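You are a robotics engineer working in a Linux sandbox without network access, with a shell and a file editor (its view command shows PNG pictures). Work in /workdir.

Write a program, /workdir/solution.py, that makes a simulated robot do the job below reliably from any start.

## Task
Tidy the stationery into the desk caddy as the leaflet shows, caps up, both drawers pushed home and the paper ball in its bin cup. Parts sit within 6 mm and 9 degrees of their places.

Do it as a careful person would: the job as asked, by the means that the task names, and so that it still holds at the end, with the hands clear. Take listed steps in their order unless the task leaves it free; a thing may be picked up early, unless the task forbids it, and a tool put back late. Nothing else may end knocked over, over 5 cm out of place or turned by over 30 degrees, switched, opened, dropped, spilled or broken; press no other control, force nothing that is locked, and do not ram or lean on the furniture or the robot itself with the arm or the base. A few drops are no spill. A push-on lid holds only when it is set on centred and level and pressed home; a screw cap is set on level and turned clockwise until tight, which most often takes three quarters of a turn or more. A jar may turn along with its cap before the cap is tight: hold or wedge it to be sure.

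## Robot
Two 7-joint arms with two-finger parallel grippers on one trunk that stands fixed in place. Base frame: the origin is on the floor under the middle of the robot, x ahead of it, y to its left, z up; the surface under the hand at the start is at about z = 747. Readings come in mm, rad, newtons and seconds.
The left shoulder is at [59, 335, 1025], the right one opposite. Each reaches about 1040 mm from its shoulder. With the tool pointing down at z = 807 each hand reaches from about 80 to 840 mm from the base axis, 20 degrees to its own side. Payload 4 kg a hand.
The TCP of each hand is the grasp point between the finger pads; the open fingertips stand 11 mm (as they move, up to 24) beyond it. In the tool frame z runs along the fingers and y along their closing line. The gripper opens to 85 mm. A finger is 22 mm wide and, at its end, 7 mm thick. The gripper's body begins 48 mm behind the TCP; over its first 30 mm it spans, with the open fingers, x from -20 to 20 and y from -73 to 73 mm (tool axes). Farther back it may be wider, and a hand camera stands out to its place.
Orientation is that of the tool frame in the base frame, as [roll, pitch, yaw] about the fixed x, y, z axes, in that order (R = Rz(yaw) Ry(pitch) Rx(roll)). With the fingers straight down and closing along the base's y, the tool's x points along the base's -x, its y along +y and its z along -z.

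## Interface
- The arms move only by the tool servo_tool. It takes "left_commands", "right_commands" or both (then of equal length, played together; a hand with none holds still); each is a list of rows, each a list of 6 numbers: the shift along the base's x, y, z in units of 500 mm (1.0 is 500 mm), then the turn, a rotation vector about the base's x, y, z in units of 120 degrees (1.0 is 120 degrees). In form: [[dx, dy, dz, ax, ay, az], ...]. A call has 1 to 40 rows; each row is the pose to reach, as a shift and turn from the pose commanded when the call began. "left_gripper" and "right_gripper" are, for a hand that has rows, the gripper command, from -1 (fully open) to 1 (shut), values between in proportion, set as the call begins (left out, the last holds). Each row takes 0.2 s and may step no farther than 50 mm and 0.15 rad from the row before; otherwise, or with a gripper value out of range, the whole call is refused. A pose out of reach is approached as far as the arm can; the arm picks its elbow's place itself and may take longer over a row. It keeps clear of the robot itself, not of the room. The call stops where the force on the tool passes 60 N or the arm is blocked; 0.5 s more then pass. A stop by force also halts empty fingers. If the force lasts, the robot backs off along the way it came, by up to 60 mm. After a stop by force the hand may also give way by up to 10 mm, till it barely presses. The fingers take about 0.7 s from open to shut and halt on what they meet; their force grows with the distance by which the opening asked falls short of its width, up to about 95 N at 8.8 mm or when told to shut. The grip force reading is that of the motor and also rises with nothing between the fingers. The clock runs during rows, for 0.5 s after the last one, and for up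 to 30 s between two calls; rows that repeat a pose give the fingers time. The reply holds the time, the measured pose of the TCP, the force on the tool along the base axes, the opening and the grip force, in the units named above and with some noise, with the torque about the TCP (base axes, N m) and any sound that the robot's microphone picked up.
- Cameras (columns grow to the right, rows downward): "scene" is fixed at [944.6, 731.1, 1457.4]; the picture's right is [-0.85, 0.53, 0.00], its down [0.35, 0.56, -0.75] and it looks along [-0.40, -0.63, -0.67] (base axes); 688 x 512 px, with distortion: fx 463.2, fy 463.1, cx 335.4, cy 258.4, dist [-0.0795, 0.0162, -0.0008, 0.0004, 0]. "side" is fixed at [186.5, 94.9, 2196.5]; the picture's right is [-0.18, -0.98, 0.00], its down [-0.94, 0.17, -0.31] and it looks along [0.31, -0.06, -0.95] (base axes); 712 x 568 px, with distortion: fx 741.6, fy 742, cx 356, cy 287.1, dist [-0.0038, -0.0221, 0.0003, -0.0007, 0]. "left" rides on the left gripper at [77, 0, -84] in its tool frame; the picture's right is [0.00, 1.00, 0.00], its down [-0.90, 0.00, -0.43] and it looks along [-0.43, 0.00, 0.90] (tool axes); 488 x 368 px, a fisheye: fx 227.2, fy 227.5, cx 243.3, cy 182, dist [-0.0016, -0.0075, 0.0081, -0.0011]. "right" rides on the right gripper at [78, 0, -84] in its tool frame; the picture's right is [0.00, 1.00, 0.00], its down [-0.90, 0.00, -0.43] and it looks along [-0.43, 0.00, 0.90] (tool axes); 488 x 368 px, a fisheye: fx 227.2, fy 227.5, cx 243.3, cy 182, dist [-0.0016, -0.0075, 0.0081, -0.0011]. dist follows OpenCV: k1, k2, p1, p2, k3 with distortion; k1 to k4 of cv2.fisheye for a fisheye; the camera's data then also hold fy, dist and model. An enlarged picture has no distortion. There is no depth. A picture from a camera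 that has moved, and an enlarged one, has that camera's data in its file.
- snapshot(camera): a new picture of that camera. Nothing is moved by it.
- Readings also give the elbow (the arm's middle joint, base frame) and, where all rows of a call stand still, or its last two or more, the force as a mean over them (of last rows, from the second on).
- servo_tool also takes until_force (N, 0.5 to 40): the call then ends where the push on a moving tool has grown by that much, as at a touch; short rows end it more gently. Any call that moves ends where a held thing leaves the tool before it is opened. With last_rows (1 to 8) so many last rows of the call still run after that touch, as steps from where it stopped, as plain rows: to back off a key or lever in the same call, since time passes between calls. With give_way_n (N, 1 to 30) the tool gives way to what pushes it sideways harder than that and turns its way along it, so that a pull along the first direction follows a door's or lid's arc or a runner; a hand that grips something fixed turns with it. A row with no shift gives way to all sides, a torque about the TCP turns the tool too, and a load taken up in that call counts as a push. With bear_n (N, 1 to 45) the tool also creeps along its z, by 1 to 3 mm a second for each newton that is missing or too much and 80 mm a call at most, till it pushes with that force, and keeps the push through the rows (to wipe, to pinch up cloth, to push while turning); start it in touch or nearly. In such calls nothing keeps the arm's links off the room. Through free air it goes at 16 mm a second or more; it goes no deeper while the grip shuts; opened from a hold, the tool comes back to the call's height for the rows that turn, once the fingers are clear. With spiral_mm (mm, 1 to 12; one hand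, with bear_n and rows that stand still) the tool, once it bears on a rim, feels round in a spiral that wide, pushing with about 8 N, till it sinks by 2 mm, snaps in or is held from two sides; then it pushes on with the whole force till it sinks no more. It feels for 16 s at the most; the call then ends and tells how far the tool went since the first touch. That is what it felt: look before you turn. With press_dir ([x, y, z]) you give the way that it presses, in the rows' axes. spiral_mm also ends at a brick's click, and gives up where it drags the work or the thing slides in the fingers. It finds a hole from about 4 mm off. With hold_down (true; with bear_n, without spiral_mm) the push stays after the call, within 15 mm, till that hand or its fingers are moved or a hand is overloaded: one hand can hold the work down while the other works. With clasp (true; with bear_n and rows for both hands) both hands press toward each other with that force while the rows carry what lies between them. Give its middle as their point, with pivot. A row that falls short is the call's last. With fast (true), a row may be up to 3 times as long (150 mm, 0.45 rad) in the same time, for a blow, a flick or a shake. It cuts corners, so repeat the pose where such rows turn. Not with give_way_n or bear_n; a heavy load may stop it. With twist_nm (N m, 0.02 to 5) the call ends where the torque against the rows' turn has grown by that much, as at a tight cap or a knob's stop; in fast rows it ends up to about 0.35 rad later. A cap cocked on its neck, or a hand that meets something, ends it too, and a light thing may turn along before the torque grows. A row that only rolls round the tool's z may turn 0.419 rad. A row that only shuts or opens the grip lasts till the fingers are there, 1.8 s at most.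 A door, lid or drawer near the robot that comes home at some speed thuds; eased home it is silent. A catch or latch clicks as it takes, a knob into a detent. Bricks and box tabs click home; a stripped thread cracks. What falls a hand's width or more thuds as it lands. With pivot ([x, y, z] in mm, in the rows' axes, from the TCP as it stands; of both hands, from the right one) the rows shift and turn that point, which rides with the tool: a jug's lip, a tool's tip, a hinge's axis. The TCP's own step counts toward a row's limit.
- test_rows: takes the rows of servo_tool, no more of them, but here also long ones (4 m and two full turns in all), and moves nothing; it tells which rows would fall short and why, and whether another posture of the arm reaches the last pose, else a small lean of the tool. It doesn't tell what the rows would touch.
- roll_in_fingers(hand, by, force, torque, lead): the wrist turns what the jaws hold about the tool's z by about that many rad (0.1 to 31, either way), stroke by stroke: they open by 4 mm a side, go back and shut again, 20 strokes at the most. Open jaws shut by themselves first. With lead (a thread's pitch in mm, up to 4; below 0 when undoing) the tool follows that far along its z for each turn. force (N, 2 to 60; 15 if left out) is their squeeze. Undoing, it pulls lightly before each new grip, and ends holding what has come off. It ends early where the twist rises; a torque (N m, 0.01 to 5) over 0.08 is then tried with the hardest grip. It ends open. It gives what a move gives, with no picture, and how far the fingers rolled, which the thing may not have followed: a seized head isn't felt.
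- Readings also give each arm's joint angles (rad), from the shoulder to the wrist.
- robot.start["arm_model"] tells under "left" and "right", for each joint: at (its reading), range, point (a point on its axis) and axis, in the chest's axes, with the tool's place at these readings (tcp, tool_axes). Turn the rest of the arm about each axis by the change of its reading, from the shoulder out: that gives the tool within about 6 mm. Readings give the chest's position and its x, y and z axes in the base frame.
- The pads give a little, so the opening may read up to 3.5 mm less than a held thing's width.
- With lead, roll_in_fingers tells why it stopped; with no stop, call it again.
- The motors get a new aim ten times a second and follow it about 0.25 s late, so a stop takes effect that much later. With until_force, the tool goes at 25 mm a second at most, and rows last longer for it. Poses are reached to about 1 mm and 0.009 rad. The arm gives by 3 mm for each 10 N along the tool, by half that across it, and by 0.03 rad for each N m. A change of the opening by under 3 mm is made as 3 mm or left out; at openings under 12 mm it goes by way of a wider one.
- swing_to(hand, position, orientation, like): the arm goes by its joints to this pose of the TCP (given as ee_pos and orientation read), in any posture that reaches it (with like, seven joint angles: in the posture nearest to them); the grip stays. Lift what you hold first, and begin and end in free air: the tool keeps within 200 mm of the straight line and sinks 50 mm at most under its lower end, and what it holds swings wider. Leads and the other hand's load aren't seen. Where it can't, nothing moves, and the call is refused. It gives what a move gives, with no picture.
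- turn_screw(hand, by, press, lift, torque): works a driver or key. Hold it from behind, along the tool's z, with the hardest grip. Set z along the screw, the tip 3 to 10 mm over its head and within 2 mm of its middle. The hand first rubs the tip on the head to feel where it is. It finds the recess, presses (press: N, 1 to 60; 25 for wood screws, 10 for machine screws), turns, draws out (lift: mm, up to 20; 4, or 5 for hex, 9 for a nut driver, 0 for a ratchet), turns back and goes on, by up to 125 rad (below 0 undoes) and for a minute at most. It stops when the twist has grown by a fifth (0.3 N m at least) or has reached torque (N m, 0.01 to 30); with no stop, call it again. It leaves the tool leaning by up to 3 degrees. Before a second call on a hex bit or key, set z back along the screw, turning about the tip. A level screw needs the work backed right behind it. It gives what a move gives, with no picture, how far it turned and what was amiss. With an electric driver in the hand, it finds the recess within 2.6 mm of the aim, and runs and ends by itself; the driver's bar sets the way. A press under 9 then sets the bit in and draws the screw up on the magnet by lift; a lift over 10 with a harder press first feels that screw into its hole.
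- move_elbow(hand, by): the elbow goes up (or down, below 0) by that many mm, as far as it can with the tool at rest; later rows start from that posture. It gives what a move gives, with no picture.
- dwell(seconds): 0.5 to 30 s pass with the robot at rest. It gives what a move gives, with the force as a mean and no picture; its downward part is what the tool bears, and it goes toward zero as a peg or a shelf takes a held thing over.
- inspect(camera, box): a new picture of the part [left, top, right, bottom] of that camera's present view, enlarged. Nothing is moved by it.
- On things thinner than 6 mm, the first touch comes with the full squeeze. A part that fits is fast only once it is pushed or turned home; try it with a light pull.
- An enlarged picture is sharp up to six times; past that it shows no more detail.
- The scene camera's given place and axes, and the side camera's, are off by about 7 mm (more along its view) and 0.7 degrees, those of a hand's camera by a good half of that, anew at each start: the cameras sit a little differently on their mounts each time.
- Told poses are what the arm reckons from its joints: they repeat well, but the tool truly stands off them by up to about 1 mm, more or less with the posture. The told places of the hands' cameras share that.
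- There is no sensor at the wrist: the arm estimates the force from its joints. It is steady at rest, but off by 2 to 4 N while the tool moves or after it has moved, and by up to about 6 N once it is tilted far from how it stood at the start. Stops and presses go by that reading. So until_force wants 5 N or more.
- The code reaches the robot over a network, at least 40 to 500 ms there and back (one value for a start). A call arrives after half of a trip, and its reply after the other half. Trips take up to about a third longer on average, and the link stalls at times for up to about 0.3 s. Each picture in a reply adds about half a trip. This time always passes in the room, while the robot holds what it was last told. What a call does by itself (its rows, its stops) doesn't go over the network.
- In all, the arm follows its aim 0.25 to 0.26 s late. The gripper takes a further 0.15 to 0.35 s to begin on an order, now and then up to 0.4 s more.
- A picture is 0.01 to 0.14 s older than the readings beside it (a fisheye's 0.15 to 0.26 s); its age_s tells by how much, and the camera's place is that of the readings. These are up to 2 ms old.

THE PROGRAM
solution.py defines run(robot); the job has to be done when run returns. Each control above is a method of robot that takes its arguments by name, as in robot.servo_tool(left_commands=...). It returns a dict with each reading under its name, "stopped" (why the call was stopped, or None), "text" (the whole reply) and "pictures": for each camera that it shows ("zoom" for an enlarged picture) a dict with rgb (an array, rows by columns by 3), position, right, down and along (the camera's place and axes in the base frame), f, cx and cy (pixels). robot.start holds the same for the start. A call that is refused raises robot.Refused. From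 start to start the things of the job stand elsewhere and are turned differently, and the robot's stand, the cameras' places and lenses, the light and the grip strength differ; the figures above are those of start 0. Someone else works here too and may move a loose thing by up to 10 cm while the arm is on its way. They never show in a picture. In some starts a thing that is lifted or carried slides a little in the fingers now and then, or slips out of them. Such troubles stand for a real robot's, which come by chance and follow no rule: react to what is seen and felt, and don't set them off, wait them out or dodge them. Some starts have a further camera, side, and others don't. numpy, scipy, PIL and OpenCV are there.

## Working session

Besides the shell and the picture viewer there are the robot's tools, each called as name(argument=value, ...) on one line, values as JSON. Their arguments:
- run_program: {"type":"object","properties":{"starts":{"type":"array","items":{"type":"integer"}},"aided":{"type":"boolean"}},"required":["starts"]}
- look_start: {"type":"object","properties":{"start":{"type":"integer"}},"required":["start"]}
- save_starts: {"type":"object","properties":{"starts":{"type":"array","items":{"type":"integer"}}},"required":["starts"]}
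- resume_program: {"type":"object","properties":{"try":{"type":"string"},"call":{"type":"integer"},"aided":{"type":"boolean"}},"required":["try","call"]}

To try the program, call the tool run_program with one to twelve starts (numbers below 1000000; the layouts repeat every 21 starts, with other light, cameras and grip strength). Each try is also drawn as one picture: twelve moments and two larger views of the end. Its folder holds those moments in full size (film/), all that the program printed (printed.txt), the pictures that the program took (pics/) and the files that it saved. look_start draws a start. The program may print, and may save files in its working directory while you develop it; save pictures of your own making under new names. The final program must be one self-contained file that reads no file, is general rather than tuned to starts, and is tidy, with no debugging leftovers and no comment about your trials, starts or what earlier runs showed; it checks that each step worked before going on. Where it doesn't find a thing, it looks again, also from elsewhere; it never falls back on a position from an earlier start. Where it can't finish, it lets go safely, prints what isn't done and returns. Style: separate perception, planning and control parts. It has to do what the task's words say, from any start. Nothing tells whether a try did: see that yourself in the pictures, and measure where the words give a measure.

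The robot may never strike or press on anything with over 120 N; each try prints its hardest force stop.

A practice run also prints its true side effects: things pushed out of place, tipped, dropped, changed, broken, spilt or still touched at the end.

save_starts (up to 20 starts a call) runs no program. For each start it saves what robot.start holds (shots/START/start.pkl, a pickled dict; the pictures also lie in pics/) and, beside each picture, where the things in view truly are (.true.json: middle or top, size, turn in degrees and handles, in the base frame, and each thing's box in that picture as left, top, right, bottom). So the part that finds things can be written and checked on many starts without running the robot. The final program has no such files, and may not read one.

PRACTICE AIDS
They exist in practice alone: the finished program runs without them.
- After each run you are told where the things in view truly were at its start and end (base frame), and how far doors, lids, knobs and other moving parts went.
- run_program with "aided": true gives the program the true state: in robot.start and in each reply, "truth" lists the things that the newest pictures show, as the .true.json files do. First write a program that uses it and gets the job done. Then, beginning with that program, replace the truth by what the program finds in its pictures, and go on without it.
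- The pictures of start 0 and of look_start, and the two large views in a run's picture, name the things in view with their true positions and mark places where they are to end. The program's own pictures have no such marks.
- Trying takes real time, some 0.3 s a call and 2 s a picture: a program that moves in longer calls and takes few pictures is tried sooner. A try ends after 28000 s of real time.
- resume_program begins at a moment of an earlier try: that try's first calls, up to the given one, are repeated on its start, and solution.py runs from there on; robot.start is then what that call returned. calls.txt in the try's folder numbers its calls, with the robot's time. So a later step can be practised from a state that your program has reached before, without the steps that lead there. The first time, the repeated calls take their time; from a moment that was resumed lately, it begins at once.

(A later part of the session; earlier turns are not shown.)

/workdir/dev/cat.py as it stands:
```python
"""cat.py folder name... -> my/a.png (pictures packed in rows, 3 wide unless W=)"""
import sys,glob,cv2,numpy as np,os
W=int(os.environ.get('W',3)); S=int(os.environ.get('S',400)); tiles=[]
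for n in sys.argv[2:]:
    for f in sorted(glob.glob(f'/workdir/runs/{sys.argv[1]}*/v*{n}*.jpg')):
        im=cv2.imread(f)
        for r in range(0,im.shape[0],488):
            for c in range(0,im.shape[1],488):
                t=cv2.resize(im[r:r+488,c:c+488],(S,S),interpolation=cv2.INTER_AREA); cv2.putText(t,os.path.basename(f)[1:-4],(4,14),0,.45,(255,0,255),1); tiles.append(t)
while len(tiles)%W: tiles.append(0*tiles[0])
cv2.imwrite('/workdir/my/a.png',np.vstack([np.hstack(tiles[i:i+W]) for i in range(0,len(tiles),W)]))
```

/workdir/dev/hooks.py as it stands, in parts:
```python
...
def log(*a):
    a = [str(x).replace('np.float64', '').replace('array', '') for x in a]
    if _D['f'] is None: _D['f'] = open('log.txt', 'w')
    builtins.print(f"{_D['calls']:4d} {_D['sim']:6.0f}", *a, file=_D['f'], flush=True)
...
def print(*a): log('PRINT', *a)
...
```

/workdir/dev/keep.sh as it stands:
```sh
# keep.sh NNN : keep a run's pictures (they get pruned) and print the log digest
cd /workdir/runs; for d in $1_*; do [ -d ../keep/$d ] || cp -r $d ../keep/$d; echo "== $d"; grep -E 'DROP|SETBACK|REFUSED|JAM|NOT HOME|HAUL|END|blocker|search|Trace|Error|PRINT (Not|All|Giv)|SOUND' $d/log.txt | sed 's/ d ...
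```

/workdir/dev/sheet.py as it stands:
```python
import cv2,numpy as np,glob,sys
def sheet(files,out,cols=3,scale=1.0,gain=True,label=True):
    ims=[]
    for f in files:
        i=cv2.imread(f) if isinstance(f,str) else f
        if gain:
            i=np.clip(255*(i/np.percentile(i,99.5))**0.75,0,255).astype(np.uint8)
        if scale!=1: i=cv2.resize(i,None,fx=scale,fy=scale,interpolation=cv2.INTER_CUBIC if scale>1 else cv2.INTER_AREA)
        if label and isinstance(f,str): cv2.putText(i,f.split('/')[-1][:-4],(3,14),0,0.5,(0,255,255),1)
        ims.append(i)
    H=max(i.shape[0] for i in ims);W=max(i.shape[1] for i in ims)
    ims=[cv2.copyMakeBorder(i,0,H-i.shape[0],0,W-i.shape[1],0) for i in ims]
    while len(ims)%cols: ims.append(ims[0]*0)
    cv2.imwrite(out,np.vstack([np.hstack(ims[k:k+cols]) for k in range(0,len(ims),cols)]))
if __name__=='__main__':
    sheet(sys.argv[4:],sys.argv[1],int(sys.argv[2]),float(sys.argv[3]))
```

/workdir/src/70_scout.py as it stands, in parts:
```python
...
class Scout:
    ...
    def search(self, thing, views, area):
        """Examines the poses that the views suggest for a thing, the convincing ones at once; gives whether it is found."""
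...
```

run_program(starts=[86,87,89,90,91,92], aided=true)

```text
start 86: the program ran to its end; ended at 2026 s after 1303 calls; force stops 0; side effects: none; picture: runs/031_start86/film.png
truly, at the start (base frame, mm): desk caddy middle [753.0, -181.0, 795.0], turned -103.0 degrees; pocket punch middle [628.0, 209.0, 764.0], turned -156.0 degrees; pocket stapler middle [584.0, 365.0, 761.0], turned 3.0 degrees; memo block middle [716.0, -446.0, 783.0], turned 165.0 degrees; paste stick middle [672.0, -510.0, 794.0], turned 72.0 degrees; correction fluid middle [643.0, -81.0, 783.0], turned 139.0 degrees; board marker middle [480.0, -284.0, 756.0], turned -121.0 degrees; board marker middle [458.0, -448.0, 756.0], turned 67.0 degrees; sticky tape middle [821.0, 99.0, 754.0], turned 161.0 degrees; staple box middle [778.0, 325.0, 756.0], turned 155.0 degrees; clip drawer middle [513.0, 71.0, 764.0], turned -11.0 degrees; clip drawer middle [478.0, -146.0, 764.0], turned -89.0 degrees; paper ball middle [653.0, -360.0, 763.0], turned -135.0 degrees
truly, at the end (base frame, mm): desk caddy middle [753.0, -181.0, 795.0], turned -102.0 degrees; pocket punch middle [821.0, -93.0, 803.0], turned 119.0 degrees; pocket stapler middle [787.0, -67.0, 800.0], turned 119.0 degrees; memo block middle [806.0, -164.0, 789.0], turned -102.0 degrees; paste stick middle [752.0, -275.0, 795.0], turned -177.0 degrees; correction fluid middle [736.0, -57.0, 789.0], turned 161.0 degrees; board marker middle [701.0, -202.0, 817.0], turned -92.0 degrees; board marker middle [744.0, -212.0, 817.0], turned -136.0 degrees; sticky tape middle [747.0, -107.0, 799.0], turned 163.0 degrees; staple box middle [734.0, -164.0, 801.0], turned 78.0 degrees; clip drawer middle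 [740.0, -104.0, 770.0], turned -103.0 degrees; clip drawer middle [727.0, -163.0, 770.0], turned -103.0 degrees; paper ball middle [653.0, -360.0, 763.0], turned -135.0 degrees
truly, parts that move: end desk cable flap turns from 0 (shut) to 95 (open) degrees: 11.8 at the start, 11.8 to 11.8 on the way, 11.8 at the end

start 87: the program ran to its end; ended at 3494 s after 1864 calls; force stops 0; side effects: tidy staples broken; picture: runs/031_start87/film.png
truly, at the start (base frame, mm): desk caddy middle [705.0, -52.0, 791.0], turned -98.0 degrees; pocket punch middle [717.0, 239.0, 759.0], turned 12.0 degrees; pocket stapler middle [646.0, 425.0, 756.0], turned 158.0 degrees; memo block middle [717.0, -343.0, 779.0], turned -114.0 degrees; paste stick middle [762.0, -264.0, 790.0], turned 64.0 degrees; correction fluid middle [872.0, -24.0, 778.0], turned -55.0 degrees; board marker middle [560.0, -331.0, 751.0], turned -95.0 degrees; board marker middle [621.0, -423.0, 751.0], turned 68.0 degrees; sticky tape middle [598.0, 153.0, 749.0], turned 65.0 degrees; staple box middle [526.0, 417.0, 751.0], turned 10.0 degrees; clip drawer middle [517.0, 17.0, 759.0], turned -19.0 degrees; clip drawer middle [530.0, -143.0, 759.0], turned -106.0 degrees; paper ball middle [521.0, -237.0, 758.0], turned -131.0 degrees
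truly, at the end (base frame, mm): desk caddy middle [707.0, -51.0, 791.0], turned -98.0 degrees; pocket punch middle [769.0, 43.0, 798.0], turned 143.0 degrees; pocket stapler middle [733.0, 66.0, 795.0], turned 143.0 degrees; memo block middle [757.0, -28.0, 785.0], turned 143.0 degrees; paste stick middle [750.0, -88.0, 795.0], turned 108.0 degrees; correction fluid middle [680.0, 73.0, 784.0], turned -42.0 degrees; board marker middle [560.0, -331.0, 751.0], turned -95.0 degrees; board marker middle [621.0, -423.0, 751.0], turned 68.0 degrees; sticky tape middle [696.0, 23.0, 794.0], turned 12.0 degrees; staple box middle [525.0, 417.0, 751.0], turned 9.0 degrees; clip drawer middle [547.0, 284.0, 759.0], turned 120.0 degrees; clip drawer middle [679.0, -35.0, 765.0], turned -98.0 degrees; paper ball middle [521.0, -237.0, 758.0], turned -131.0 degrees
truly, parts that move: end desk cable flap turns from 0 (shut) to 95 (open) degrees: 9.5 at the start, 9.5 to 9.5 on the way, 9.5 at the end

start 89: the program ran to its end; ended at 3438 s after 2231 calls; force stops 0; side effects: none; picture: runs/031_start89/film.png
truly, at the start (base frame, mm): desk caddy middle [717.0, -253.0, 803.0], turned 7.0 degrees; pocket punch middle [532.0, 215.0, 771.0], turned 115.0 degrees; pocket stapler middle [768.0, 295.0, 768.0], turned -160.0 degrees; memo block middle [776.0, -593.0, 791.0], turned -44.0 degrees; paste stick middle [707.0, -399.0, 801.0], turned -91.0 degrees; correction fluid middle [798.0, -40.0, 790.0], turned 67.0 degrees; board marker middle [454.0, -406.0, 763.0], turned -121.0 degrees; board marker middle [527.0, -570.0, 763.0], turned 79.0 degrees; sticky tape middle [621.0, 82.0, 761.0], turned 14.0 degrees; staple box middle [667.0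, 159.0, 763.0], turned -158.0 degrees; clip drawer middle [678.0, -59.0, 771.0], turned 48.0 degrees; clip drawer middle [522.0, -57.0, 771.0], turned -11.0 degrees; paper ball middle [655.0, -394.0, 770.0], turned -103.0 degrees
truly, at the end (base frame, mm): desk caddy middle [717.0, -254.0, 803.0], turned 7.0 degrees; pocket punch middle [611.0, -219.0, 810.0], turned -164.0 degrees; pocket stapler middle [599.0, -258.0, 807.0], turned -81.0 degrees; memo block middle [500.0, 0.0, 791.0], turned 150.0 degrees; paste stick middle [741.0, -203.0, 807.0], turned -49.0 degrees; correction fluid middle [605.0, -311.0, 796.0], turned -129.0 degrees; board marker middle [454.0, -406.0, 763.0], turned -121.0 degrees; board marker middle [527.0, -570.0, 763.0], turned 79.0 degrees; sticky tape middle [649.0, -283.0, 806.0], turned -13.0 degrees; staple box middle [707.0, -276.0, 808.0], turned -173.0 degrees; clip drawer middle [649.0, -291.0, 777.0], turned 7.0 degrees; clip drawer middle [709.0, -284.0, 777.0], turned 7.0 degrees; paper ball middle [703.0, -210.0, 772.0], turned 93.0 degrees
truly, parts that move: end desk cable flap turns from 0 (shut) to 95 (open) degrees: -0 at the start, -0 to -0 on the way, -0 at the end

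start 90: the program ran to its end; ended at 1749 s after 1106 calls; force stops 0; side effects: none; picture: runs/031_start90/film.png
truly, at the start (base frame, mm): desk caddy middle [694.0, -152.0, 805.0], turned 93.0 degrees; pocket punch middle [458.0, 88.0, 775.0], turned -175.0 degrees; pocket stapler middle [681.0, 190.0, 773.0], turned 96.0 degrees; memo block middle [757.0, -419.0, 794.0], turned -46.0 degrees; paste stick middle [814.0, -138.0, 804.0], turned -130.0 degrees; correction fluid middle [567.0, 280.0, 793.0], turned 125.0 degrees; board marker middle [481.0, -338.0, 768.0], turned -121.0 degrees; board marker middle [630.0, -482.0, 768.0], turned 79.0 degrees; sticky tape middle [724.0, 54.0, 766.0], turned 28.0 degrees; staple box middle [586.0, 409.0, 768.0], turned -5.0 degrees; clip drawer middle [619.0, 47.0, 775.0], turned 100.0 degrees; clip drawer middle [552.0, -85.0, 775.0], turned -152.0 degrees; paper ball middle [578.0, -209.0, 774.0], turned -101.0 degrees
truly, at the end (base frame, mm): desk caddy middle [693.0, -152.0, 805.0], turned 92.0 degrees; pocket punch middle [652.0, -251.0, 812.0], turned -25.0 degrees; pocket stapler middle [688.0, -266.0, 810.0], turned -25.0 degrees; memo block middle [648.0, -181.0, 799.0], turned -88.0 degrees; paste stick middle [645.0, -126.0, 810.0], turned -63.0 degrees; correction fluid middle [723.0, -63.0, 770.0], turned 165.0 degrees; board marker middle [733.0, -121.0, 826.0], turned -31.0 degrees; board marker middle [690.0, -122.0, 826.0], turned -33.0 degrees; sticky tape middle [716.0, -219.0, 809.0], turned 127.0 degrees; staple box middle [713.0, -164.0, 811.0], turned -87.0 degrees; clip drawer middle [723.0, -221.0, 781.0], turned 92.0 degrees; clip drawer middle [721.0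, -163.0, 781.0], turned 92.0 degrees; paper ball middle [675.0, -85.0, 776.0], turned -177.0 degrees
truly, parts that move: end desk cable flap turns from 0 (shut) to 95 (open) degrees: -0 at the start, -0 to -0 on the way, -0 at the end

start 91: the program ran to its end; ended at 2508 s after 1596 calls; force stops 0; side effects: none; picture: runs/031_start91/film.png
truly, at the start (base frame, mm): desk caddy middle [655.0, -27.0, 790.0], turned -84.0 degrees; pocket punch middle [590.0, 467.0, 759.0], turned 127.0 degrees; pocket stapler middle [430.0, 311.0, 757.0], turned -146.0 degrees; memo block middle [689.0, -228.0, 778.0], turned 117.0 degrees; paste stick middle [777.0, -392.0, 788.0], turned 116.0 degrees; correction fluid middle [817.0, -21.0, 778.0], turned -6.0 degrees; board marker middle [552.0, -306.0, 752.0], turned -102.0 degrees; board marker middle [595.0, -377.0, 752.0], turned 100.0 degrees; sticky tape middle [722.0, 198.0, 750.0], turned -37.0 degrees; staple box middle [652.0, 317.0, 752.0], turned 159.0 degrees; clip drawer middle [607.0, 176.0, 759.0], turned -84.0 degrees; clip drawer middle [481.0, -116.0, 759.0], turned -142.0 degrees; paper ball middle [506.0, -218.0, 758.0], turned -82.0 degrees
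truly, at the end (base frame, mm): desk caddy middle [726.0, -75.0, 790.0], turned -64.0 degrees; pocket punch middle [724.0, 31.0, 797.0], turned 139.0 degrees; pocket stapler middle [685.0, 30.0, 794.0], turned 139.0 degrees; memo block middle [755.0, -30.0, 784.0], turned -41.0 degrees; paste stick middle [780.0, -80.0, 794.0], turned -159.0 degrees; correction fluid middle [640.0, 8.0, 783.0], turned 67.0 degrees; board marker middle [702.0, -121.0, 810.0], turned 68.0 degrees; board marker middle [742.0, -101.0, 810.0], turned 111.0 degrees; sticky tape middle [678.0, -22.0, 793.0], turned -99.0 degrees; staple box middle [702.0, -72.0, 797.0], turned 116.0 degrees; clip drawer middle [670.0, -24.0, 765.0], turned -63.0 degrees; clip drawer middle [696.0, -77.0, 765.0], turned -64.0 degrees; paper ball middle [782.0, -158.0, 760.0], turned -142.0 degrees
truly, parts that move: end desk cable flap turns from 0 (shut) to 95 (open) degrees: -0 at the start, -0 to -0 on the way, -0 at the end

start 92: the program ran to its end; ended at 2123 s after 1208 calls; force stops 0; side effects: none; picture: runs/031_start92/film.png
truly, at the start (base frame, mm): desk caddy middle [651.0, 31.0, 795.0], turned 17.0 degrees; pocket punch middle [744.0, 348.0, 763.0], turned 93.0 degrees; pocket stapler middle [676.0, 241.0, 760.0], turned 109.0 degrees; memo block middle [465.0, -140.0, 783.0], turned 132.0 degrees; paste stick middle [680.0, -119.0, 794.0], turned -22.0 degrees; correction fluid middle [788.0, 179.0, 782.0], turned -76.0 degrees; board marker middle [591.0, -207.0, 754.0], turned -89.0 degrees; board marker middle [617.0, -298.0, 754.0], turned 96.0 degrees; sticky tape middle [680.0, 477.0, 753.0], turned 134.0 degrees; staple box middle [482.0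, 378.0, 755.0], turned 38.0 degrees; clip drawer middle [567.0, 226.0, 762.0], turned -156.0 degrees; clip drawer middle [810.0, -156.0, 762.0], turned -64.0 degrees; paper ball middle [585.0, -133.0, 761.0], turned -77.0 degrees
truly, at the end (base frame, mm): desk caddy middle [651.0, 31.0, 795.0], turned 17.0 degrees; pocket punch middle [539.0, 49.0, 802.0], turned -118.0 degrees; pocket stapler middle [533.0, 4.0, 799.0], turned -118.0 degrees; memo block middle [609.0, 69.0, 789.0], turned -118.0 degrees; paste stick middle [665.0, 86.0, 799.0], turned 162.0 degrees; correction fluid middle [549.0, -47.0, 788.0], turned -78.0 degrees; board marker middle [696.0, -2.0, 816.0], turned -76.0 degrees; board marker middle [682.0, 41.0, 816.0], turned -77.0 degrees; sticky tape middle [588.0, -11.0, 798.0], turned 108.0 degrees; staple box middle [645.0, 6.0, 800.0], turned 17.0 degrees; clip drawer middle [583.0, 195.0, 762.0], turned -157.0 degrees; clip drawer middle [648.0, -1.0, 768.0], turned 17.0 degrees; paper ball middle [728.0, 72.0, 766.0], turned -86.0 degrees
truly, parts that move: end desk cable flap turns from 0 (shut) to 95 (open) degrees: -0 at the start, -0 to -0 on the way, -0 at the end
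```

```bash
cd /workdir && sh dev/keep.sh 031 0 >/dev/null; for d in keep/031*; do echo == $d; grep -E 'DROP|SETBACK|JAM|NOT HOME|HAUL|END|Trace|Error|PRINT (Not|All|Giv)' $d/log.txt | sed 's/ | err.*//' | cut -c1-130; done
```

```text
== keep/031_start86
 414    655 DROP tape [-27. -21.  88.] bottom 80
 416    658 SETBACK tape the tape slipped out of the fingers
 551    864 DROP memo block [ 15.  47. 162.] bottom 125
 553    866 SETBACK memo block the memo block slipped out of the fingers
 689   1098 DROP paste stick [115.  23. 193.] bottom 145
 691   1101 SETBACK paste stick the paste stick slipped out of the fingers
 722   1154 HAUL caddy [-28.38 -12.92   0.     0.    -0.    29.85]
 729   1166 SETBACK paste stick no way to move the paste stick
 744   1190 HAUL caddy [-46.45  -4.75   0.     0.    -0.    19.9 ]
 751   1200 SETBACK paste stick no way to move the paste stick
 764   1221 HAUL caddy [-46.45  -4.72   0.     0.    -0.    19.9 ]
 770   1230 SETBACK paste stick no way to move the paste stick
 786   1257 HAUL caddy [-46.45  -4.67   0.     0.    -0.    19.9 ]
 792   1266 SETBACK paste stick no way to move the paste stick
 903   1445 DROP stapler [-92. -95. 136.] bottom 91
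 905   1447 SETBACK stapler the stapler slipped out of the fingers
1068   1725 SETBACK paper ball no way to move the paste stick
1088   1756 SETBACK paper ball no way to move the paste stick
1101   1772 SETBACK paper ball no way to move the paste stick
1118   1794 SETBACK paper ball no way to move the paste stick
1136   1812 SETBACK paper ball no way to move the paste stick
1302   2026 PRINT Not done: paste stick, paper ball
1302   2026 END 735 MB rt 1822 cpu 232
== keep/031_start87
 176    366 DROP grey drawer [ -31. -120.   24.] bottom 6
 178    369 SETBACK grey drawer the grey drawer slipped out of the fingers
 330    657 SETBACK grey drawer the grey drawer won't come to its place
 455    901 SETBACK grey drawer the grey drawer won't come to its place
 571   1111 SETBACK grey drawer the grey drawer won't come to its place
 725   1417 SETBACK grey drawer the grey drawer won't come to its place
 867   1655 SETBACK staple box the staple box slipped out of the fingers
 936   1804 SETBACK staple box the staple box isn't where it was
 947   1822 SETBACK staple box the staple box isn't where it was
 964   1851 SETBACK staple box the fingers didn't close on the staple box as they should
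 982   1882 SETBACK staple box the fingers didn't close on the staple box as they should
1063   2010 DROP punch [-75. -38. 133.] bottom 88
1065   2012 SETBACK punch the punch slipped out of the fingers
1199   2254 DROP memo block [ 15.  49. 164.] bottom 127
1201   2257 SETBACK memo block the memo block slipped out of the fingers
1275   2411 SETBACK memo block the memo block slipped out of the fingers
1421   2640 DROP correction fluid [ -2.  70. 253.] bottom 215
1423   2643 SETBACK correction fluid the correction fluid slipped out of the fingers
1456   2701 HAUL caddy [0. 0. 0. 0. 0. 0.]
1456   2701 SETBACK correction fluid the caddy stands well, but a part can't be got into it
1655   3070 DROP stapler [ -31. -105.  123.] bottom 76
1657   3072 SETBACK stapler the stapler slipped out of the fingers
1859   3483 PRINT Giving up: too many setbacks
1863   3494 PRINT Not done: grey drawer, staple box, paper ball, orange marker, green marker
1863   3494 END 477 MB rt 3063 cpu 324
== keep/031_start89
 173    377 DROP paper ball [ -8.  24. 183.] bottom 166
 175    380 SETBACK grey drawer the paper ball slipped out of the fingers
 342    697 SETBACK grey drawer the paper ball isn't to be seen
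 747   1367 DROP memo block [ 14.  48. 162.] bottom 126
 749   1369 SETBACK memo block the memo block slipped out of the fingers
1033   1749 SETBACK memo block the memo block won't come to its place
1311   2086 SETBACK memo block the memo block won't come to its place
1602   2441 SETBACK memo block the memo block won't come to its place
1890   2791 SETBACK memo block the memo block won't come to its place
1993   2952 DROP correction fluid [149.  73. 392.] bottom 355
1995   2954 SETBACK correction fluid the correction fluid slipped out of the fingers
2196   3348 DROP stapler [-74.   9. 103.] bottom 56
2198   3350 SETBACK stapler the stapler slipped out of the fingers
2226   3418 PRINT Giving up: too many setbacks
2231   3438 PRINT Not done: memo block, paper ball, orange marker, green marker
2231   3438 END 774 MB rt 3510 cpu 337
== keep/031_start90
 420    699 DROP tape [ -13. -102.   81.] bottom 67
 422    702 SETBACK tape the tape slipped out of the fingers
 572    932 DROP memo block [ 14.  46. 159.] bottom 124
 574    935 SETBACK memo block the memo block slipped out of the fingers
 736   1191 DROP correction fluid [ 166. -107.  195.] bottom 158
 738   1193 SETBACK correction fluid the correction fluid slipped out of the fingers
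 763   1248 HAUL caddy [-20.   0.   0.   0.   0.   0.]
 769   1258 SETBACK correction fluid no way to move the correction fluid
 781   1274 HAUL caddy [-20.   0.   0.   0.   0.   0.]
 787   1284 SETBACK correction fluid no way to move the correction fluid
 799   1301 HAUL caddy [-20.   0.   0.   0.   0.   0.]
 805   1310 SETBACK correction fluid no way to move the correction fluid
 815   1323 HAUL caddy [-20.   0.   0.   0.   0.   0.]
 820   1331 SETBACK correction fluid no way to move the correction fluid
1106   1749 PRINT Not done: correction fluid
1106   1749 END 522 MB rt 1596 cpu 170
== keep/031_start91
 183    343 SETBACK grey drawer the grey drawer slipped out of the fingers
 231    410 DROP grey drawer [ -28. -125.   22.] bottom 5
 233    412 SETBACK grey drawer the grey drawer slipped out of the fingers
 443    711 SETBACK staple box the staple box slipped out of the fingers
 480    769 DROP staple box [ 29. -20.  79.] bottom 70
 482    771 SETBACK staple box the staple box slipped out of the fingers
 520    836 DROP tape [-63.  44.  98.] bottom 86
 522    838 SETBACK tape the tape slipped out of the fingers
 717   1130 DROP memo block [14. 46. 78.] bottom 42
 719   1133 SETBACK memo block the memo block slipped out of the fingers
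 892   1396 HAUL caddy [-19.98  -0.57   0.     0.    -0.    19.9 ]
 917   1434 HAULED caddy [ 6.17 -0.06  0.13  0.18  0.05 -3.07]
1041   1637 SETBACK stapler the stapler slipped out of the fingers
1100   1738 DROP stapler [-104.  -20.  195.] bottom 148
1102   1740 SETBACK stapler the stapler slipped out of the fingers
1225   1936 DROP paper ball [ 131. -128.   93.] bottom 74
1227   1938 SETBACK paper ball the paper ball slipped out of the fingers
1263   1997 SETBACK paper ball the paper ball slipped out of the fingers
1351   2116 DROP orange marker [160.  30. 226.] bottom 181
1353   2119 SETBACK orange marker the orange marker slipped out of the fingers
1453   2292 DROP green marker [140. -68. 169.] bottom 107
1455   2294 SETBACK green marker the green marker slipped out of the fingers
1595   2508 PRINT All parts are in the caddy.
1595   2508 END 587 MB rt 2171 cpu 242
== keep/031_start92
 190    400 SETBACK grey drawer the fingers didn't close on the grey drawer as they should
 211    430 SETBACK grey drawer the fingers didn't close on the grey drawer as they should
 232    458 SETBACK grey drawer the fingers didn't close on the grey drawer as they should
 253    487 SETBACK grey drawer the fingers didn't close on the grey drawer as they should
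 274    516 SETBACK grey drawer the fingers didn't close on the grey drawer as they should
 305    576 DROP paste stick [ -1. -96. 131.] bottom 82
 307    579 SETBACK black drawer the paste stick slipped out of the fingers
 596   1070 DROP punch [-58.  48. 129.] bottom 77
 598   1073 SETBACK punch the punch slipped out of the fingers
 633   1149 SETBACK punch the punch isn't where it was
 670   1210 DROP memo block [ 15.  49. 175.] bottom 137
 672   1212 SETBACK memo block the memo block slipped out of the fingers
1144   2018 DROP green marker [ 76. -45. 132.] bottom 67
1146   2021 SETBACK green marker the green marker slipped out of the fingers
1206   2123 PRINT Not done: grey drawer
1206   2123 END 732 MB rt 1823 cpu 217
```

```bash
cd /workdir && awk '$1<=212' keep/031_start92/log.txt | grep -v swing | grep -vE "tiles|glance (caddy|punch|memo|tape|paste|stapl|corr|paper)" | cut -c1-200 | tail -42
```

```text
 120    263 CHECKPOINT grey drawer rt 257 cpu 57
 127    276 examine grey drawer False [(0.7), (0.69), (0.69), (0.55), (0.43), (0.42)] 0 | err [  7.11 -17.01   0.79] dyaw 180 tilt 0
 132    287 examine grey drawer False [(0.72), (0.7), (0.68), (0.68), (0.44), (0.43)] 0 | err [-0.01 -0.11  0.5 ] dyaw 0 tilt 0
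 136    296 examine grey drawer False [(0.73), (0.73), (0.73), (0.72), (0.48), (0.44)] 0 | err [  7.35 -16.81   0.7 ] dyaw -180 tilt 0
 141    296 blocker paper ball | err [ 1.14 -0.13  0.19] dyaw 63 tilt 0
 142    306    line  r 1 [ 0.07  0.02 10.24] [566.9  86.8 870.8] F [-1.8, 1.5, 0.4] w 85.2 0.0  
 149    317 examine paper ball True [(0.69)] 0 | err [ 0.8   0.47 -0.53] dyaw 60 tilt 0
 149    317 plan paper ball 1.4 l15/w34@[ 583. -129.  777.] > l15/w34@[576. 421. 778.] rt 302
 150    319    line  l 1 [0. 0. 0.] [515.1 344.  849.5] F [-1.8, 0.5, -2.7] w 44.0 0.1 44.0 
 160    344    line  l 14 [  8.86 -10.4  -53.41] [ 582.  -129.3  776.5] F [-0.4, -1.0, -1.2] w 44.0 0.0  
 161    346    line  l 1 [0. 0. 0.] [ 581.7 -129.3  777. ] F [-0.1, -1.1, -1.4] w 32.5 13.7 28.0 
 162    347    line  l 5 [-0.3   0.14 45.57] [ 581.5 -129.3  822. ] F [-1.1, 0.1, -1.1] w 32.5 13.5  
 164    349 held paper ball 0.66 [0. 0. 0. 0. 0. 0.] False | err [-0.33  0.18 -1.95] dyaw 58 tilt 0
 164    349 plan paper ball 0.8 l15/w34@[575. 421. 779.] rt 321
 173    366 held paper ball 0.75 [0. 0. 0. 0. 0. 0.] False | err [-0.18  0.31 -1.84] dyaw 58 tilt 0
 174    369    line  l 11 [  0.06  -0.11 -41.01] [575.5 420.9 783.3] F [0.0, -0.3, -0.8] w 32.5 14.1  
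 175    371    line  l 5 [-0.03  0.07 -4.57] [575.5 421.  778. ] F [-1.5, 0.1, -1.4] w 32.5 13.7  
 176    372    line  l 1 [0. 0. 0.] [575.3 421.1 778.9] F [-0.7, 1.0, -1.7] w 44.0 0.1 44.0 
 177    374    line  l 7 [-13.91   3.63  53.62] [561.  424.9 832.4] F [-0.4, 0.5, -2.4] w 44.0 0.1  
 177    374 plan grey drawer 1.2 r15/w19@[588. 165. 783.] > r15/w19@[ 609. -102.  789.]out40 rt 384
 178    376    line  r 1 [0. 0. 0.] [532.6 231.9 912.2] F [-1.3, -0.6, 1.7] w 28.8 0.0 29.2 
 184    388 glance grey drawer 0.69 1.8 0.0 | err [  7.35 -16.81   0.7 ] dyaw -180 tilt 0
 185    392    line  r 14 [ 14.66   5.29 -53.23] [589.6 165.  782.9] F [-1.1, -1.2, -1.0] w 28.8 0.1  
 186    393    line  r 1 [0. 0. 0.] [589.5 165.  782.9] F [-1.1, -1.4, -1.3] w 16.8 0.1 17.2 
 187    395    line  r 1 [0. 0. 0.] [589.5 164.9 782.9] F [-1.0, -1.2, -1.0] w 14.0 0.1 14.2 
 188    396    line  r 1 [0. 0. 0.] [589.5 164.9 782.9] F [-1.0, -1.3, -1.3] w 10.0 0.1 10.2 
 189    398    line  r 1 [0. 0. 0.] [589.5 165.  782.9] F [-1.0, -1.3, -1.0] w 28.8 0.1 29.2 
 190    400    line  r 7 [-13.11  -5.66  53.26] [576.2 159.5 835.9] F [0.2, 0.1, -1.7] w 28.8 0.1  
 190    400 SETBACK grey drawer the fingers didn't close on the grey drawer as they should | err [  9.08 -17.18   0.73] dyaw -180 tilt 0
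 190    400 PRINT Setback: the fingers didn't close on the grey drawer as they should
 195    407 examine grey drawer True [(0.61)] 0 | err [  7.83 -16.85  -0.43] dyaw -180 tilt 0
 201    407 plan grey drawer 1.2 r15/w19@[593. 159. 781.] > r15/w19@[ 609. -102.  789.]out40 rt 408
 202    412    line  r 1 [0. 0. 0.] [495.4 181.2 895.9] F [1.3, -0.6, -2.1] w 28.8 0.0 29.2 
 205    417 glance grey drawer 0.7 1.1 0.1 | err [  7.83 -16.85  -0.43] dyaw -180 tilt 0
 206    421    line  r 14 [ 13.08   5.47 -52.16] [593.1 158.6 782.2] F [1.2, -0.2, -0.7] w 28.8 0.1  
 207    423    line  r 1 [0. 0. 0.] [593.  158.6 782.5] F [1.1, -0.3, -0.7] w 16.8 0.0 17.2 
 208    424    line  r 1 [0. 0. 0.] [593.  158.6 782.4] F [1.2, -0.3, -0.6] w 14.0 0.2 14.2 
 209    426    line  r 1 [0. 0. 0.] [593.  158.6 782.4] F [1.2, -0.3, -0.6] w 9.5 0.1 10.2 
 210    427    line  r 1 [0. 0. 0.] [593.  158.5 782.4] F [0.9, -0.1, -0.7] w 28.8 0.0 29.2 
 211    430    line  r 7 [-13.08  -6.19  53.3 ] [579.7 152.8 835.7] F [1.5, 0.6, -1.2] w 28.8 0.0  
 211    430 SETBACK grey drawer the fingers didn't close on the grey drawer as they should | err [  8.14 -17.56   0.35] dyaw -180 tilt 0
 211    430 PRINT Setback: the fingers didn't close on the grey drawer as they should
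```

```bash
cd /workdir && grep calibrated keep/031_start87/log.txt | cut -c1-230; awk '$1>=140 && $1<=262' keep/031_start87/log.txt | grep -v swing | grep -vE "tiles|glance (caddy|punch|memo|tape|paste|stapl|corr|paper|black)" | cut -c1-200 | tail -62
```

```text
  82    164 calibrated caddy 0.75 741.4 [([-4.59,  2.09,  3.05, -0.26, -0.25,  0.43]), ([0.47, 2.44, 1.21, 0.18, 0.19, 0.43])] | err [ 0.19 -0.53 -0.31] dyaw -0 tilt 0 s 1.0267/1.028 foot 741.0
 141    299 plan grey drawer 1.0 r15/w56@[507. -11. 765.] > r15/w56@[616.  35. 772.]out40 rt 366
 142    304    line  r 1 [0. 0. 0.] [ 502.2 -238.5  915.6] F [-0.1, -2.1, 0.4] w 66.3 0.1 65.6 
 152    329 glance grey drawer 0.74 2.2 0.1 | err [ 0.34  1.6  -0.34] dyaw 0 tilt 0
 153    333    line  r 14 [  3.56  11.75 -53.81] [506.1 -12.9 764.7] F [0.9, -1.8, -0.1] w 66.3 0.1  
 154    335    line  r 1 [0. 0. 0.] [506.8 -13.6 765.2] F [-0.2, -3.3, 3.8] w 56.8 22.9 53.6 
 155    336    line  r 5 [ 0.52 -0.47 45.54] [507.1 -13.8 810.3] F [-0.1, -1.3, -3.2] w 56.8 22.7  
 157    338 held grey drawer 0.64 [ 0.31  0.43 -1.74  1.72 -0.4   0.03] False | err [-0.08  0.43 -1.78] dyaw 0 tilt 0
 157    338 plan grey drawer 0.6 r13/w56@[616.  35. 775.]out40 rt 387
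 161    351    line  r 15 [ -0.12  -0.01 -70.04] [545.7  44.9 775. ] F [-0.7, -1.0, -1.1] w 56.8 23.1  
 169    359 held grey drawer 0.78 [-0.75 -0.32  2.74  0.21  1.94 -0.21] 0.76 | err [-0.24  0.32 -0.34] dyaw -0 tilt 2
 170    361    line  r 1 [-0.35  0.89 -3.81] [545.   45.4 771.5] F [-0.8, -1.2, -1.1] w 56.8 22.9  
 175    362 held grey drawer 0.76 [-0.4   0.11 -0.81  0.03  0.15  0.05] 0.73 | err [-0.04  0.15 -0.64] dyaw 0 tilt 0
 175    362 miss  14.6 [-70.71  10.13  -0.32   0.21   0.12   0.26] 
 176    366    line  r 3 [11.27 -1.64  0.55] [557.   44.2 772. ] F [-1.1, -1.6, -1.2] w 56.8 22.7  
 176    366 DROP grey drawer [ -31. -120.   24.] bottom 6
 177    368    line  r 1 [0. 0. 0.] [556.8  44.3 771.8] F [-1.2, -1.6, -0.4] w 68.0 0.1 67.6 
 178    369    line  r 1 [0. 0. 0.] [556.8  44.2 771.8] F [-1.2, -1.7, -0.4] w 64.9 0.2 65.6 
 178    369 SETBACK grey drawer the grey drawer slipped out of the fingers | err [11.94 -1.09 -0.17] dyaw 0 tilt 0
 178    369 PRINT Setback: the grey drawer slipped out of the fingers
 179    371    line  r 8 [  0.17   0.17 109.9 ] [556.8  43.9 881.8] F [0.1, -2.3, -1.2] w 64.9 0.1  
 184    375 search  grey drawer [((0.79), ([597.,  39., 758.]), 0), ((0.77), ([595.,  39., 757.]), 0), ((0.65), ([612.,  37., 758.]), 0)] 
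 190    388 examine grey drawer False [(0.68), (0.65), (0.65), (0.65), (0.64), (0.63)] 0 | err [18.11 -2.71 -0.17] dyaw 180 tilt 0
 195    399 examine grey drawer False [(0.7), (0.66), (0.66), (0.65), (0.64), (0.64)] 0 | err [17.94 -2.92 -0.13] dyaw 180 tilt 0
 200    412 examine grey drawer False [(0.68), (0.64), (0.63), (0.63), (0.61), (0.58)] 0 | err [18.01 -2.74 -0.18] dyaw 180 tilt 0
 202    412 examine grey drawer True [(0.66)] 0 | err [18.26 -2.22 -0.2 ] dyaw 180 tilt 0
 205    412 plan grey drawer 1.4 l0/w56@[625.  36. 780.] > l0/w56@[627.  34. 786.]out40 rt 456
 206    419    line  l 1 [0. 0. 0.] [567.  154.1 855.7] F [1.2, 1.6, 1.0] w 66.3 0.0 65.6 
 215    442 glance grey drawer 0.78 0.4 0.1 | err [18.26 -2.22 -0.2 ] dyaw 180 tilt 0
 216    446    line  l 14 [ -0.46   0.12 -54.74] [623.9  36.8 780.3] F [0.8, -0.5, 2.3] w 66.3 0.0  
 217    447    line  l 1 [0. 0. 0.] [624.2  36.3 780.4] F [0.4, -0.9, 3.2] w 56.8 22.6 53.6 
 218    450    line  l 8 [ 0.12 -0.01 75.31] [624.1  36.3 855.9] F [1.8, -1.5, 0.0] w 56.8 23.4  
 220    451 held grey drawer 0.7 [-1.08  0.29 -2.14  0.04  1.44  0.08] False | err [17.2  -1.85 -1.8 ] dyaw 180 tilt 0
 220    451 plan grey drawer 0.8 l1/w56@[627.  34. 789.]out40 rt 476
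 225    468    line  l 15 [ -0.07  -0.01 -70.14] [557.   43.8 789.8] F [-0.3, -2.2, 3.7] w 56.8 23.8  
 233    478 held grey drawer 0.69 [  7.39  -0.79  11.89  -3.76 -21.72  -0.24] 0.64 | err [-15.65   2.33  -7.67] dyaw 180 tilt 22
 233    478 plan grey drawer 3.8 l24/w56@[511.  40. 779.] > l15/w56@[520.  55. 766.] > l15/w56@[616.  36. 771.]out40 rt 505
 234    482    line  l 3 [-0.08  0.08 40.03] [557.   44.2 828.8] F [-0.5, -2.9, -0.9] w 56.8 23.5  
 244    502 held grey drawer 0.62 [-0.74  0.38  0.01 -0.65 -0.39  0.14] False | err [ 8.23 15.87 -0.8 ] dyaw -180 tilt 1
 245    506    line  l 11 [  1.07  -0.79 -41.09] [511.6  39.  782.4] F [0.9, -2.2, -1.6] w 56.8 23.2  
 246    508    line  l 5 [-0.   -0.06 -4.3 ] [511.9  39.  778.3] F [2.4, -3.3, -1.3] w 56.8 23.3  
 247    509    line  l 1 [0. 0. 0.] [511.9  39.1 778.4] F [2.4, -3.3, -0.8] w 66.0 0.1 65.6 
 248    511    line  l 7 [-10.98 -19.02  50.21] [500.4  18.9 829.3] F [1.5, -2.6, 0.0] w 66.0 0.0  
 248    511 plan grey drawer 0.9 l15/w56@[520.  55. 765.] > l15/w56@[616.  36. 771.]out40 rt 531
 249    512    line  l 1 [0. 0. 0.] [500.4  19.2 828.6] F [1.4, -2.7, 0.1] w 66.0 0.0 65.6 
 255    524 glance grey drawer 0.7 0.8 0.1 | err [ 8.54 15.55 -1.04] dyaw 180 tilt 0
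 256    528    line  l 14 [ -6.27 -12.55 -52.78] [521.   54.5 765. ] F [2.1, -1.5, 2.2] w 66.0 0.1  
 257    530    line  l 1 [0. 0. 0.] [520.8  54.6 765. ] F [1.3, -1.5, 1.7] w 56.8 24.5 53.6 
 258    531    line  l 5 [-0.38 -0.05 44.98] [520.8  55.3 810.6] F [1.0, -1.1, 0.0] w 56.8 23.8  
 260    533 held grey drawer 0.66 [-1.19 -1.58 -0.55  0.19 -0.07 -0.19] False | err [ 9.17 14.46 -0.79] dyaw 180 tilt 0
 260    533 plan grey drawer 0.5 l15/w56@[614.  36. 772.]out40 rt 545
```

```bash
cd /workdir && W=4 S=420 python3 dev/cat.py 031_start92 0136 && cp my/a.png my/b.png && W=4 S=420 python3 dev/cat.py 031_start87 0200 && python3 -c "
import cv2,numpy as np; cv2.imwrite('my/a.png',np.vstack([cv2.imread('my/b.png'),cv2.imread('my/a.png')]))"; cat dev/t_exam.py dev/sv.py | head -70
```

```text
exec(open('/workdir/dev/rv.py').read())
def rank(thing,poses,views,err,measure=grade,reaches=(4,2,1,.5)):
    out=[]
    for pose in poses:
        g=Thing(thing.kind,pose,thing.scale); e=fresh_errors(views,*err) if err else {}
        fit([g],views,{g:doubt((5,5,.7),(.2,.2,6))}|e,Solids(),reaches); out.append((measure(g,views,Solids()),g.pose)); fresh_errors(views)
    return best_first(out)
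ERRS=[None,(0.15,0.01),(0.4,0.04)]
rows=[]
for d in sys.argv[1:]:
    R=Run(d); pos={}; done=set()
    for l in open(R.d+'/log.txt'):
        m=re.search(r'swing (\w) \[(.*?)\]',l) or re.search(r'line  (\w) \d+ \[.*?\] \[(.*?)\]',l)
        if m: pos[m[1]]=np.array(m[2].split(),float)
        m=re.match(r' *(\d+) +\d+ examine (.*?) (True|False)',l)
        if not m or m[2] in done or m[2] not in R.true or 'marker' in m[2] or 'drawer' in m[2]: continue
        done.add(m[2]); t=R.true[m[2]]; k=R.nums.index(R.num(int(m[1])))
        views=[]
        for n in R.nums[k-1:k+1]:
            c=[R.view(n,s,at=t.middle) for s in SIDES]; p=np.array(R.pic(n)['position'])
            dd=[abs(np.linalg.norm(pos[s[0]]-p)-114) for s in SIDES]
            views.append(c[int(np.argmin(dd))] if min(dd)<4 else c)
        if isinstance(views[1],list): continue
        if isinstance(views[0],list): views[0]=views[0][SIDES.index(views[1].camera.side)]
        for v in views: v.error=Unknown()
        start=nudged(t.pose,[1,-1,0.3,0,0,.02]); flip=frame(turn(EZ,np.pi),t.middle*(2,2,0))@start; row=[]
        for e in ERRS:
            s,p=rank(t,[start],views,e,support)[0]; f=rank(t,[shifted(start,x) for x in([14,0,0],[0,14,0])],views,e,support)
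            f=[a for a,q in f if likeness_gap(t,q,t.pose)[0]>6]
            mg=rank(t,[start],views,e)[0][0]-rank(t,[flip],views,e)[0][0] if m[2] in('punch','stapler') else np.nan
            row+=[s,likeness_gap(t,p,t.pose)[0],max(f,default=0),mg]
        if row[0]>.25: rows.append(row)
A=np.array(rows); print(len(A))
for i,e in enumerate(ERRS):
    print(e,*[f'{n} {np.nanpercentile(A[:,4*i+j],[0,10,50,90,100]).round(2)}' for j,n in enumerate(('support','err','false','margin'))])
exec(open('/workdir/dev/lib.py').read())
from sheet import sheet
SURVEYS=sorted(glob.glob('/workdir/runs/01[01]_start*/views.pkl'))
KINDS={k.name:k for st in leaflet_steps() for k in st}; KINDS['caddy']=Kind('caddy',caddy_shape())
def survey_truth(V):
    seen=[]
    for v in V:
        for t in v['truth'] or []:
            if not any(u['name']==t['name'] and u['centre']==t['centre'] for u in seen): seen.append(t)
    return seen
NAMES={'desk caddy':'caddy','pocket punch':'punch','pocket stapler':'stapler','sticky tape':'tape'}
def true_things(T):
    c=[t for t in T if t['name']=='desk caddy'][0]; s=c['size'][0]/263.5
    Z=np.mean([t['foot_top_z'][0] for t in T if t['name'] in('pocket punch','pocket stapler','memo block','staple box')]); out={}
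    dr=sorted([t for t in T if t['name']=='clip drawer'],key=lambda t:t['centre'][1])
    mk=sorted([t for t in T if t['name']=='board marker'],key=lambda t:t['yaw'])
    for t in T:
        if 'leaflet' in t['name'] or 'flap' in t['name']: continue
        n=NAMES.get(t['name'],t['name']); R=turn(EZ,np.radians(t['yaw'])); p=np.r_[t['centre'][:2],Z]
        if n=='clip drawer': n='black drawer' if t is dr[0] else 'grey drawer'
        if n=='caddy': p=p-R[:,0]*42*s+[0,0,t['centre'][2]-48.2*s-Z]
        if n=='board marker':
            n='green marker' if t is mk[0] else 'orange marker'; R=R@turn(EX,-np.pi/2); p=p+EZ*8.3*s-R[:,2]*63.4*s
        out[n]=Thing(KINDS[n],frame(R,p),s)
    return out,Z,s

def load(f):
    V=pickle.load(open(f,'rb')); T=survey_truth(V); th,Z,s=true_things(T)
    cams={h:Camera(h) for h in('left','right')}
    for v in V: v['v']=View(v['pic'],v['tool'][v['hand']],cams[v['hand']],NOBALLS,500)
    tiles=[v['v'] for v in V if v['tag']=='tile']
    for h,c in cams.items(): c.white=np.median(np.concatenate([v.image[::8,::8].reshape(-1,3) for v in tiles if v.camera is c]),0)
    L=[t for t in T if 'leaflet' in t['name']][0]
    return V,th,Z,s,cams,tiles,L
```

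View /workdir/my/a.png

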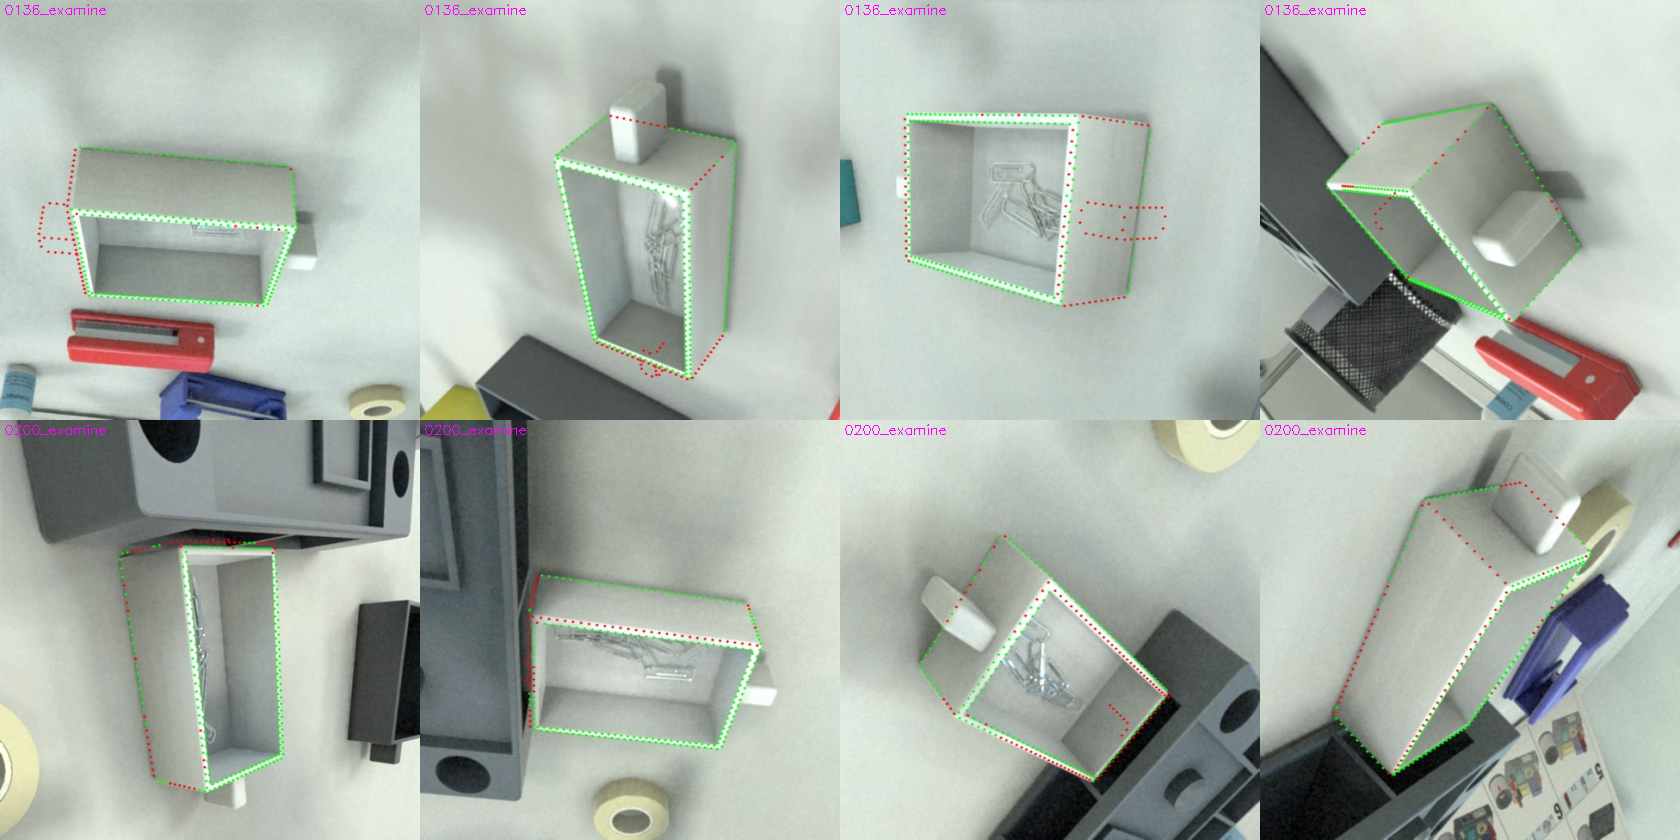

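```bash
cd /workdir && cat > dev/margins.py <<'EOF'
import re,glob,sys,numpy as np,collections
M=collections.defaultdict(list)
for f in sorted(sum((glob.glob(f'/workdir/keep/{a}*/log.txt') for a in sys.argv[1:]),[])):
    for l in open(f):
        m=re.search(r'examine (.*?) False \[(.*?)\].*?err \[(.*?)\] dyaw (-?\d+)',l)
        if m:
            s=[float(x) for x in re.findall(r'-?[\d.]+',m[2])]
            if len(s)>1 and s[0]>.45: M[m[1]].append((round(s[0]-s[1],2),int(np.linalg.norm(np.array(m[3].split(),float))),f.split('/')[-2][:3]+'_'+f.split('start')[1][:-8]+':'+l[:4].strip()))
for k,v in M.items(): print(k,len(v),np.percentile([x[0] for x in v],[10,50,90]).round(2),sorted(v)[:6])
EOF
python3 dev/margins.py 02 03; ls keep/031_start*/search*.pkl | wc -l
```

```text
green marker 24 [0.12 0.25 0.3 ] [(0.02, 4, '027_85:91'), (0.1, 0, '031_92:1170'), (0.11, 1, '026_73:92'), (0.16, 2, '026_81:95'), (0.16, 4, '031_91:1475'), (0.18, 1, '025_75:88')]
grey drawer 46 [0.01 0.04 0.06] [(0.0, 0, '024_68:138'), (0.0, 0, '026_73:143'), (0.0, 0, '031_91:247'), (0.0, 18, '031_92:136'), (0.01, 0, '031_89:139'), (0.01, 1, '025_75:133')]
black drawer 23 [0.05 0.07 0.1 ] [(0.0, 17, '024_68:254'), (0.05, 0, '026_77:96'), (0.05, 0, '026_99:118'), (0.05, 1, '024_68:259'), (0.05, 1, '025_78:137'), (0.05, 1, '031_90:114')]
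punch 27 [0.24 0.32 0.36] [(0.05, 5, '031_92:617'), (0.21, 0, '031_87:1085'), (0.23, 2, '026_81:572'), (0.25, 1, '025_70:404'), (0.25, 2, '026_81:678'), (0.26, 1, '027_85:429')]
stapler 29 [0.09 0.13 0.18] [(0.0, 4, '031_89:2217'), (0.02, 4, '031_89:2212'), (0.09, 0, '031_87:1555'), (0.09, 1, '031_91:1115'), (0.1, 0, '025_70:722'), (0.1, 0, '031_89:2223')]
orange marker 22 [0.22 0.32 0.37] [(0.12, 2, '025_75:95'), (0.13, 2, '026_73:94'), (0.22, 5, '026_81:106'), (0.26, 0, '026_77:89'), (0.26, 1, '026_82:95'), (0.26, 2, '031_91:1371')]
paste stick 4 [0.04 0.06 0.07] [(0.04, 2, '031_86:710'), (0.05, 2, '026_81:845'), (0.06, 7, '031_92:345'), (0.08, 10, '025_73:1234')]
caddy 2 [0.49 0.52 0.55] [(0.48, 0, '031_91:165'), (0.56, 0, '026_99:229')]
memo block 18 [0.   0.   0.05] [(0.0, 0, '031_87:1218'), (0.0, 0, '031_87:1222'), (0.0, 0, '031_87:1225'), (0.0, 0, '031_90:592'), (0.0, 0, '031_90:596'), (0.0, 0, '031_92:693')]
tape 3 [0.05 0.05 0.05] [(0.05, 0, '031_86:431'), (0.05, 1, '031_90:438'), (0.05, 1, '031_91:537')]
staple box 3 [0.05 0.05 0.05] [(0.05, 0, '031_91:494'), (0.05, 1, '031_91:459'), (0.05, 2, '031_87:916')]
correction fluid 3 [0.28 0.29 0.35] [(0.28, 1, '031_90:752'), (0.29, 0, '031_89:2017'), (0.37, 1, '031_87:1441')]
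37
```

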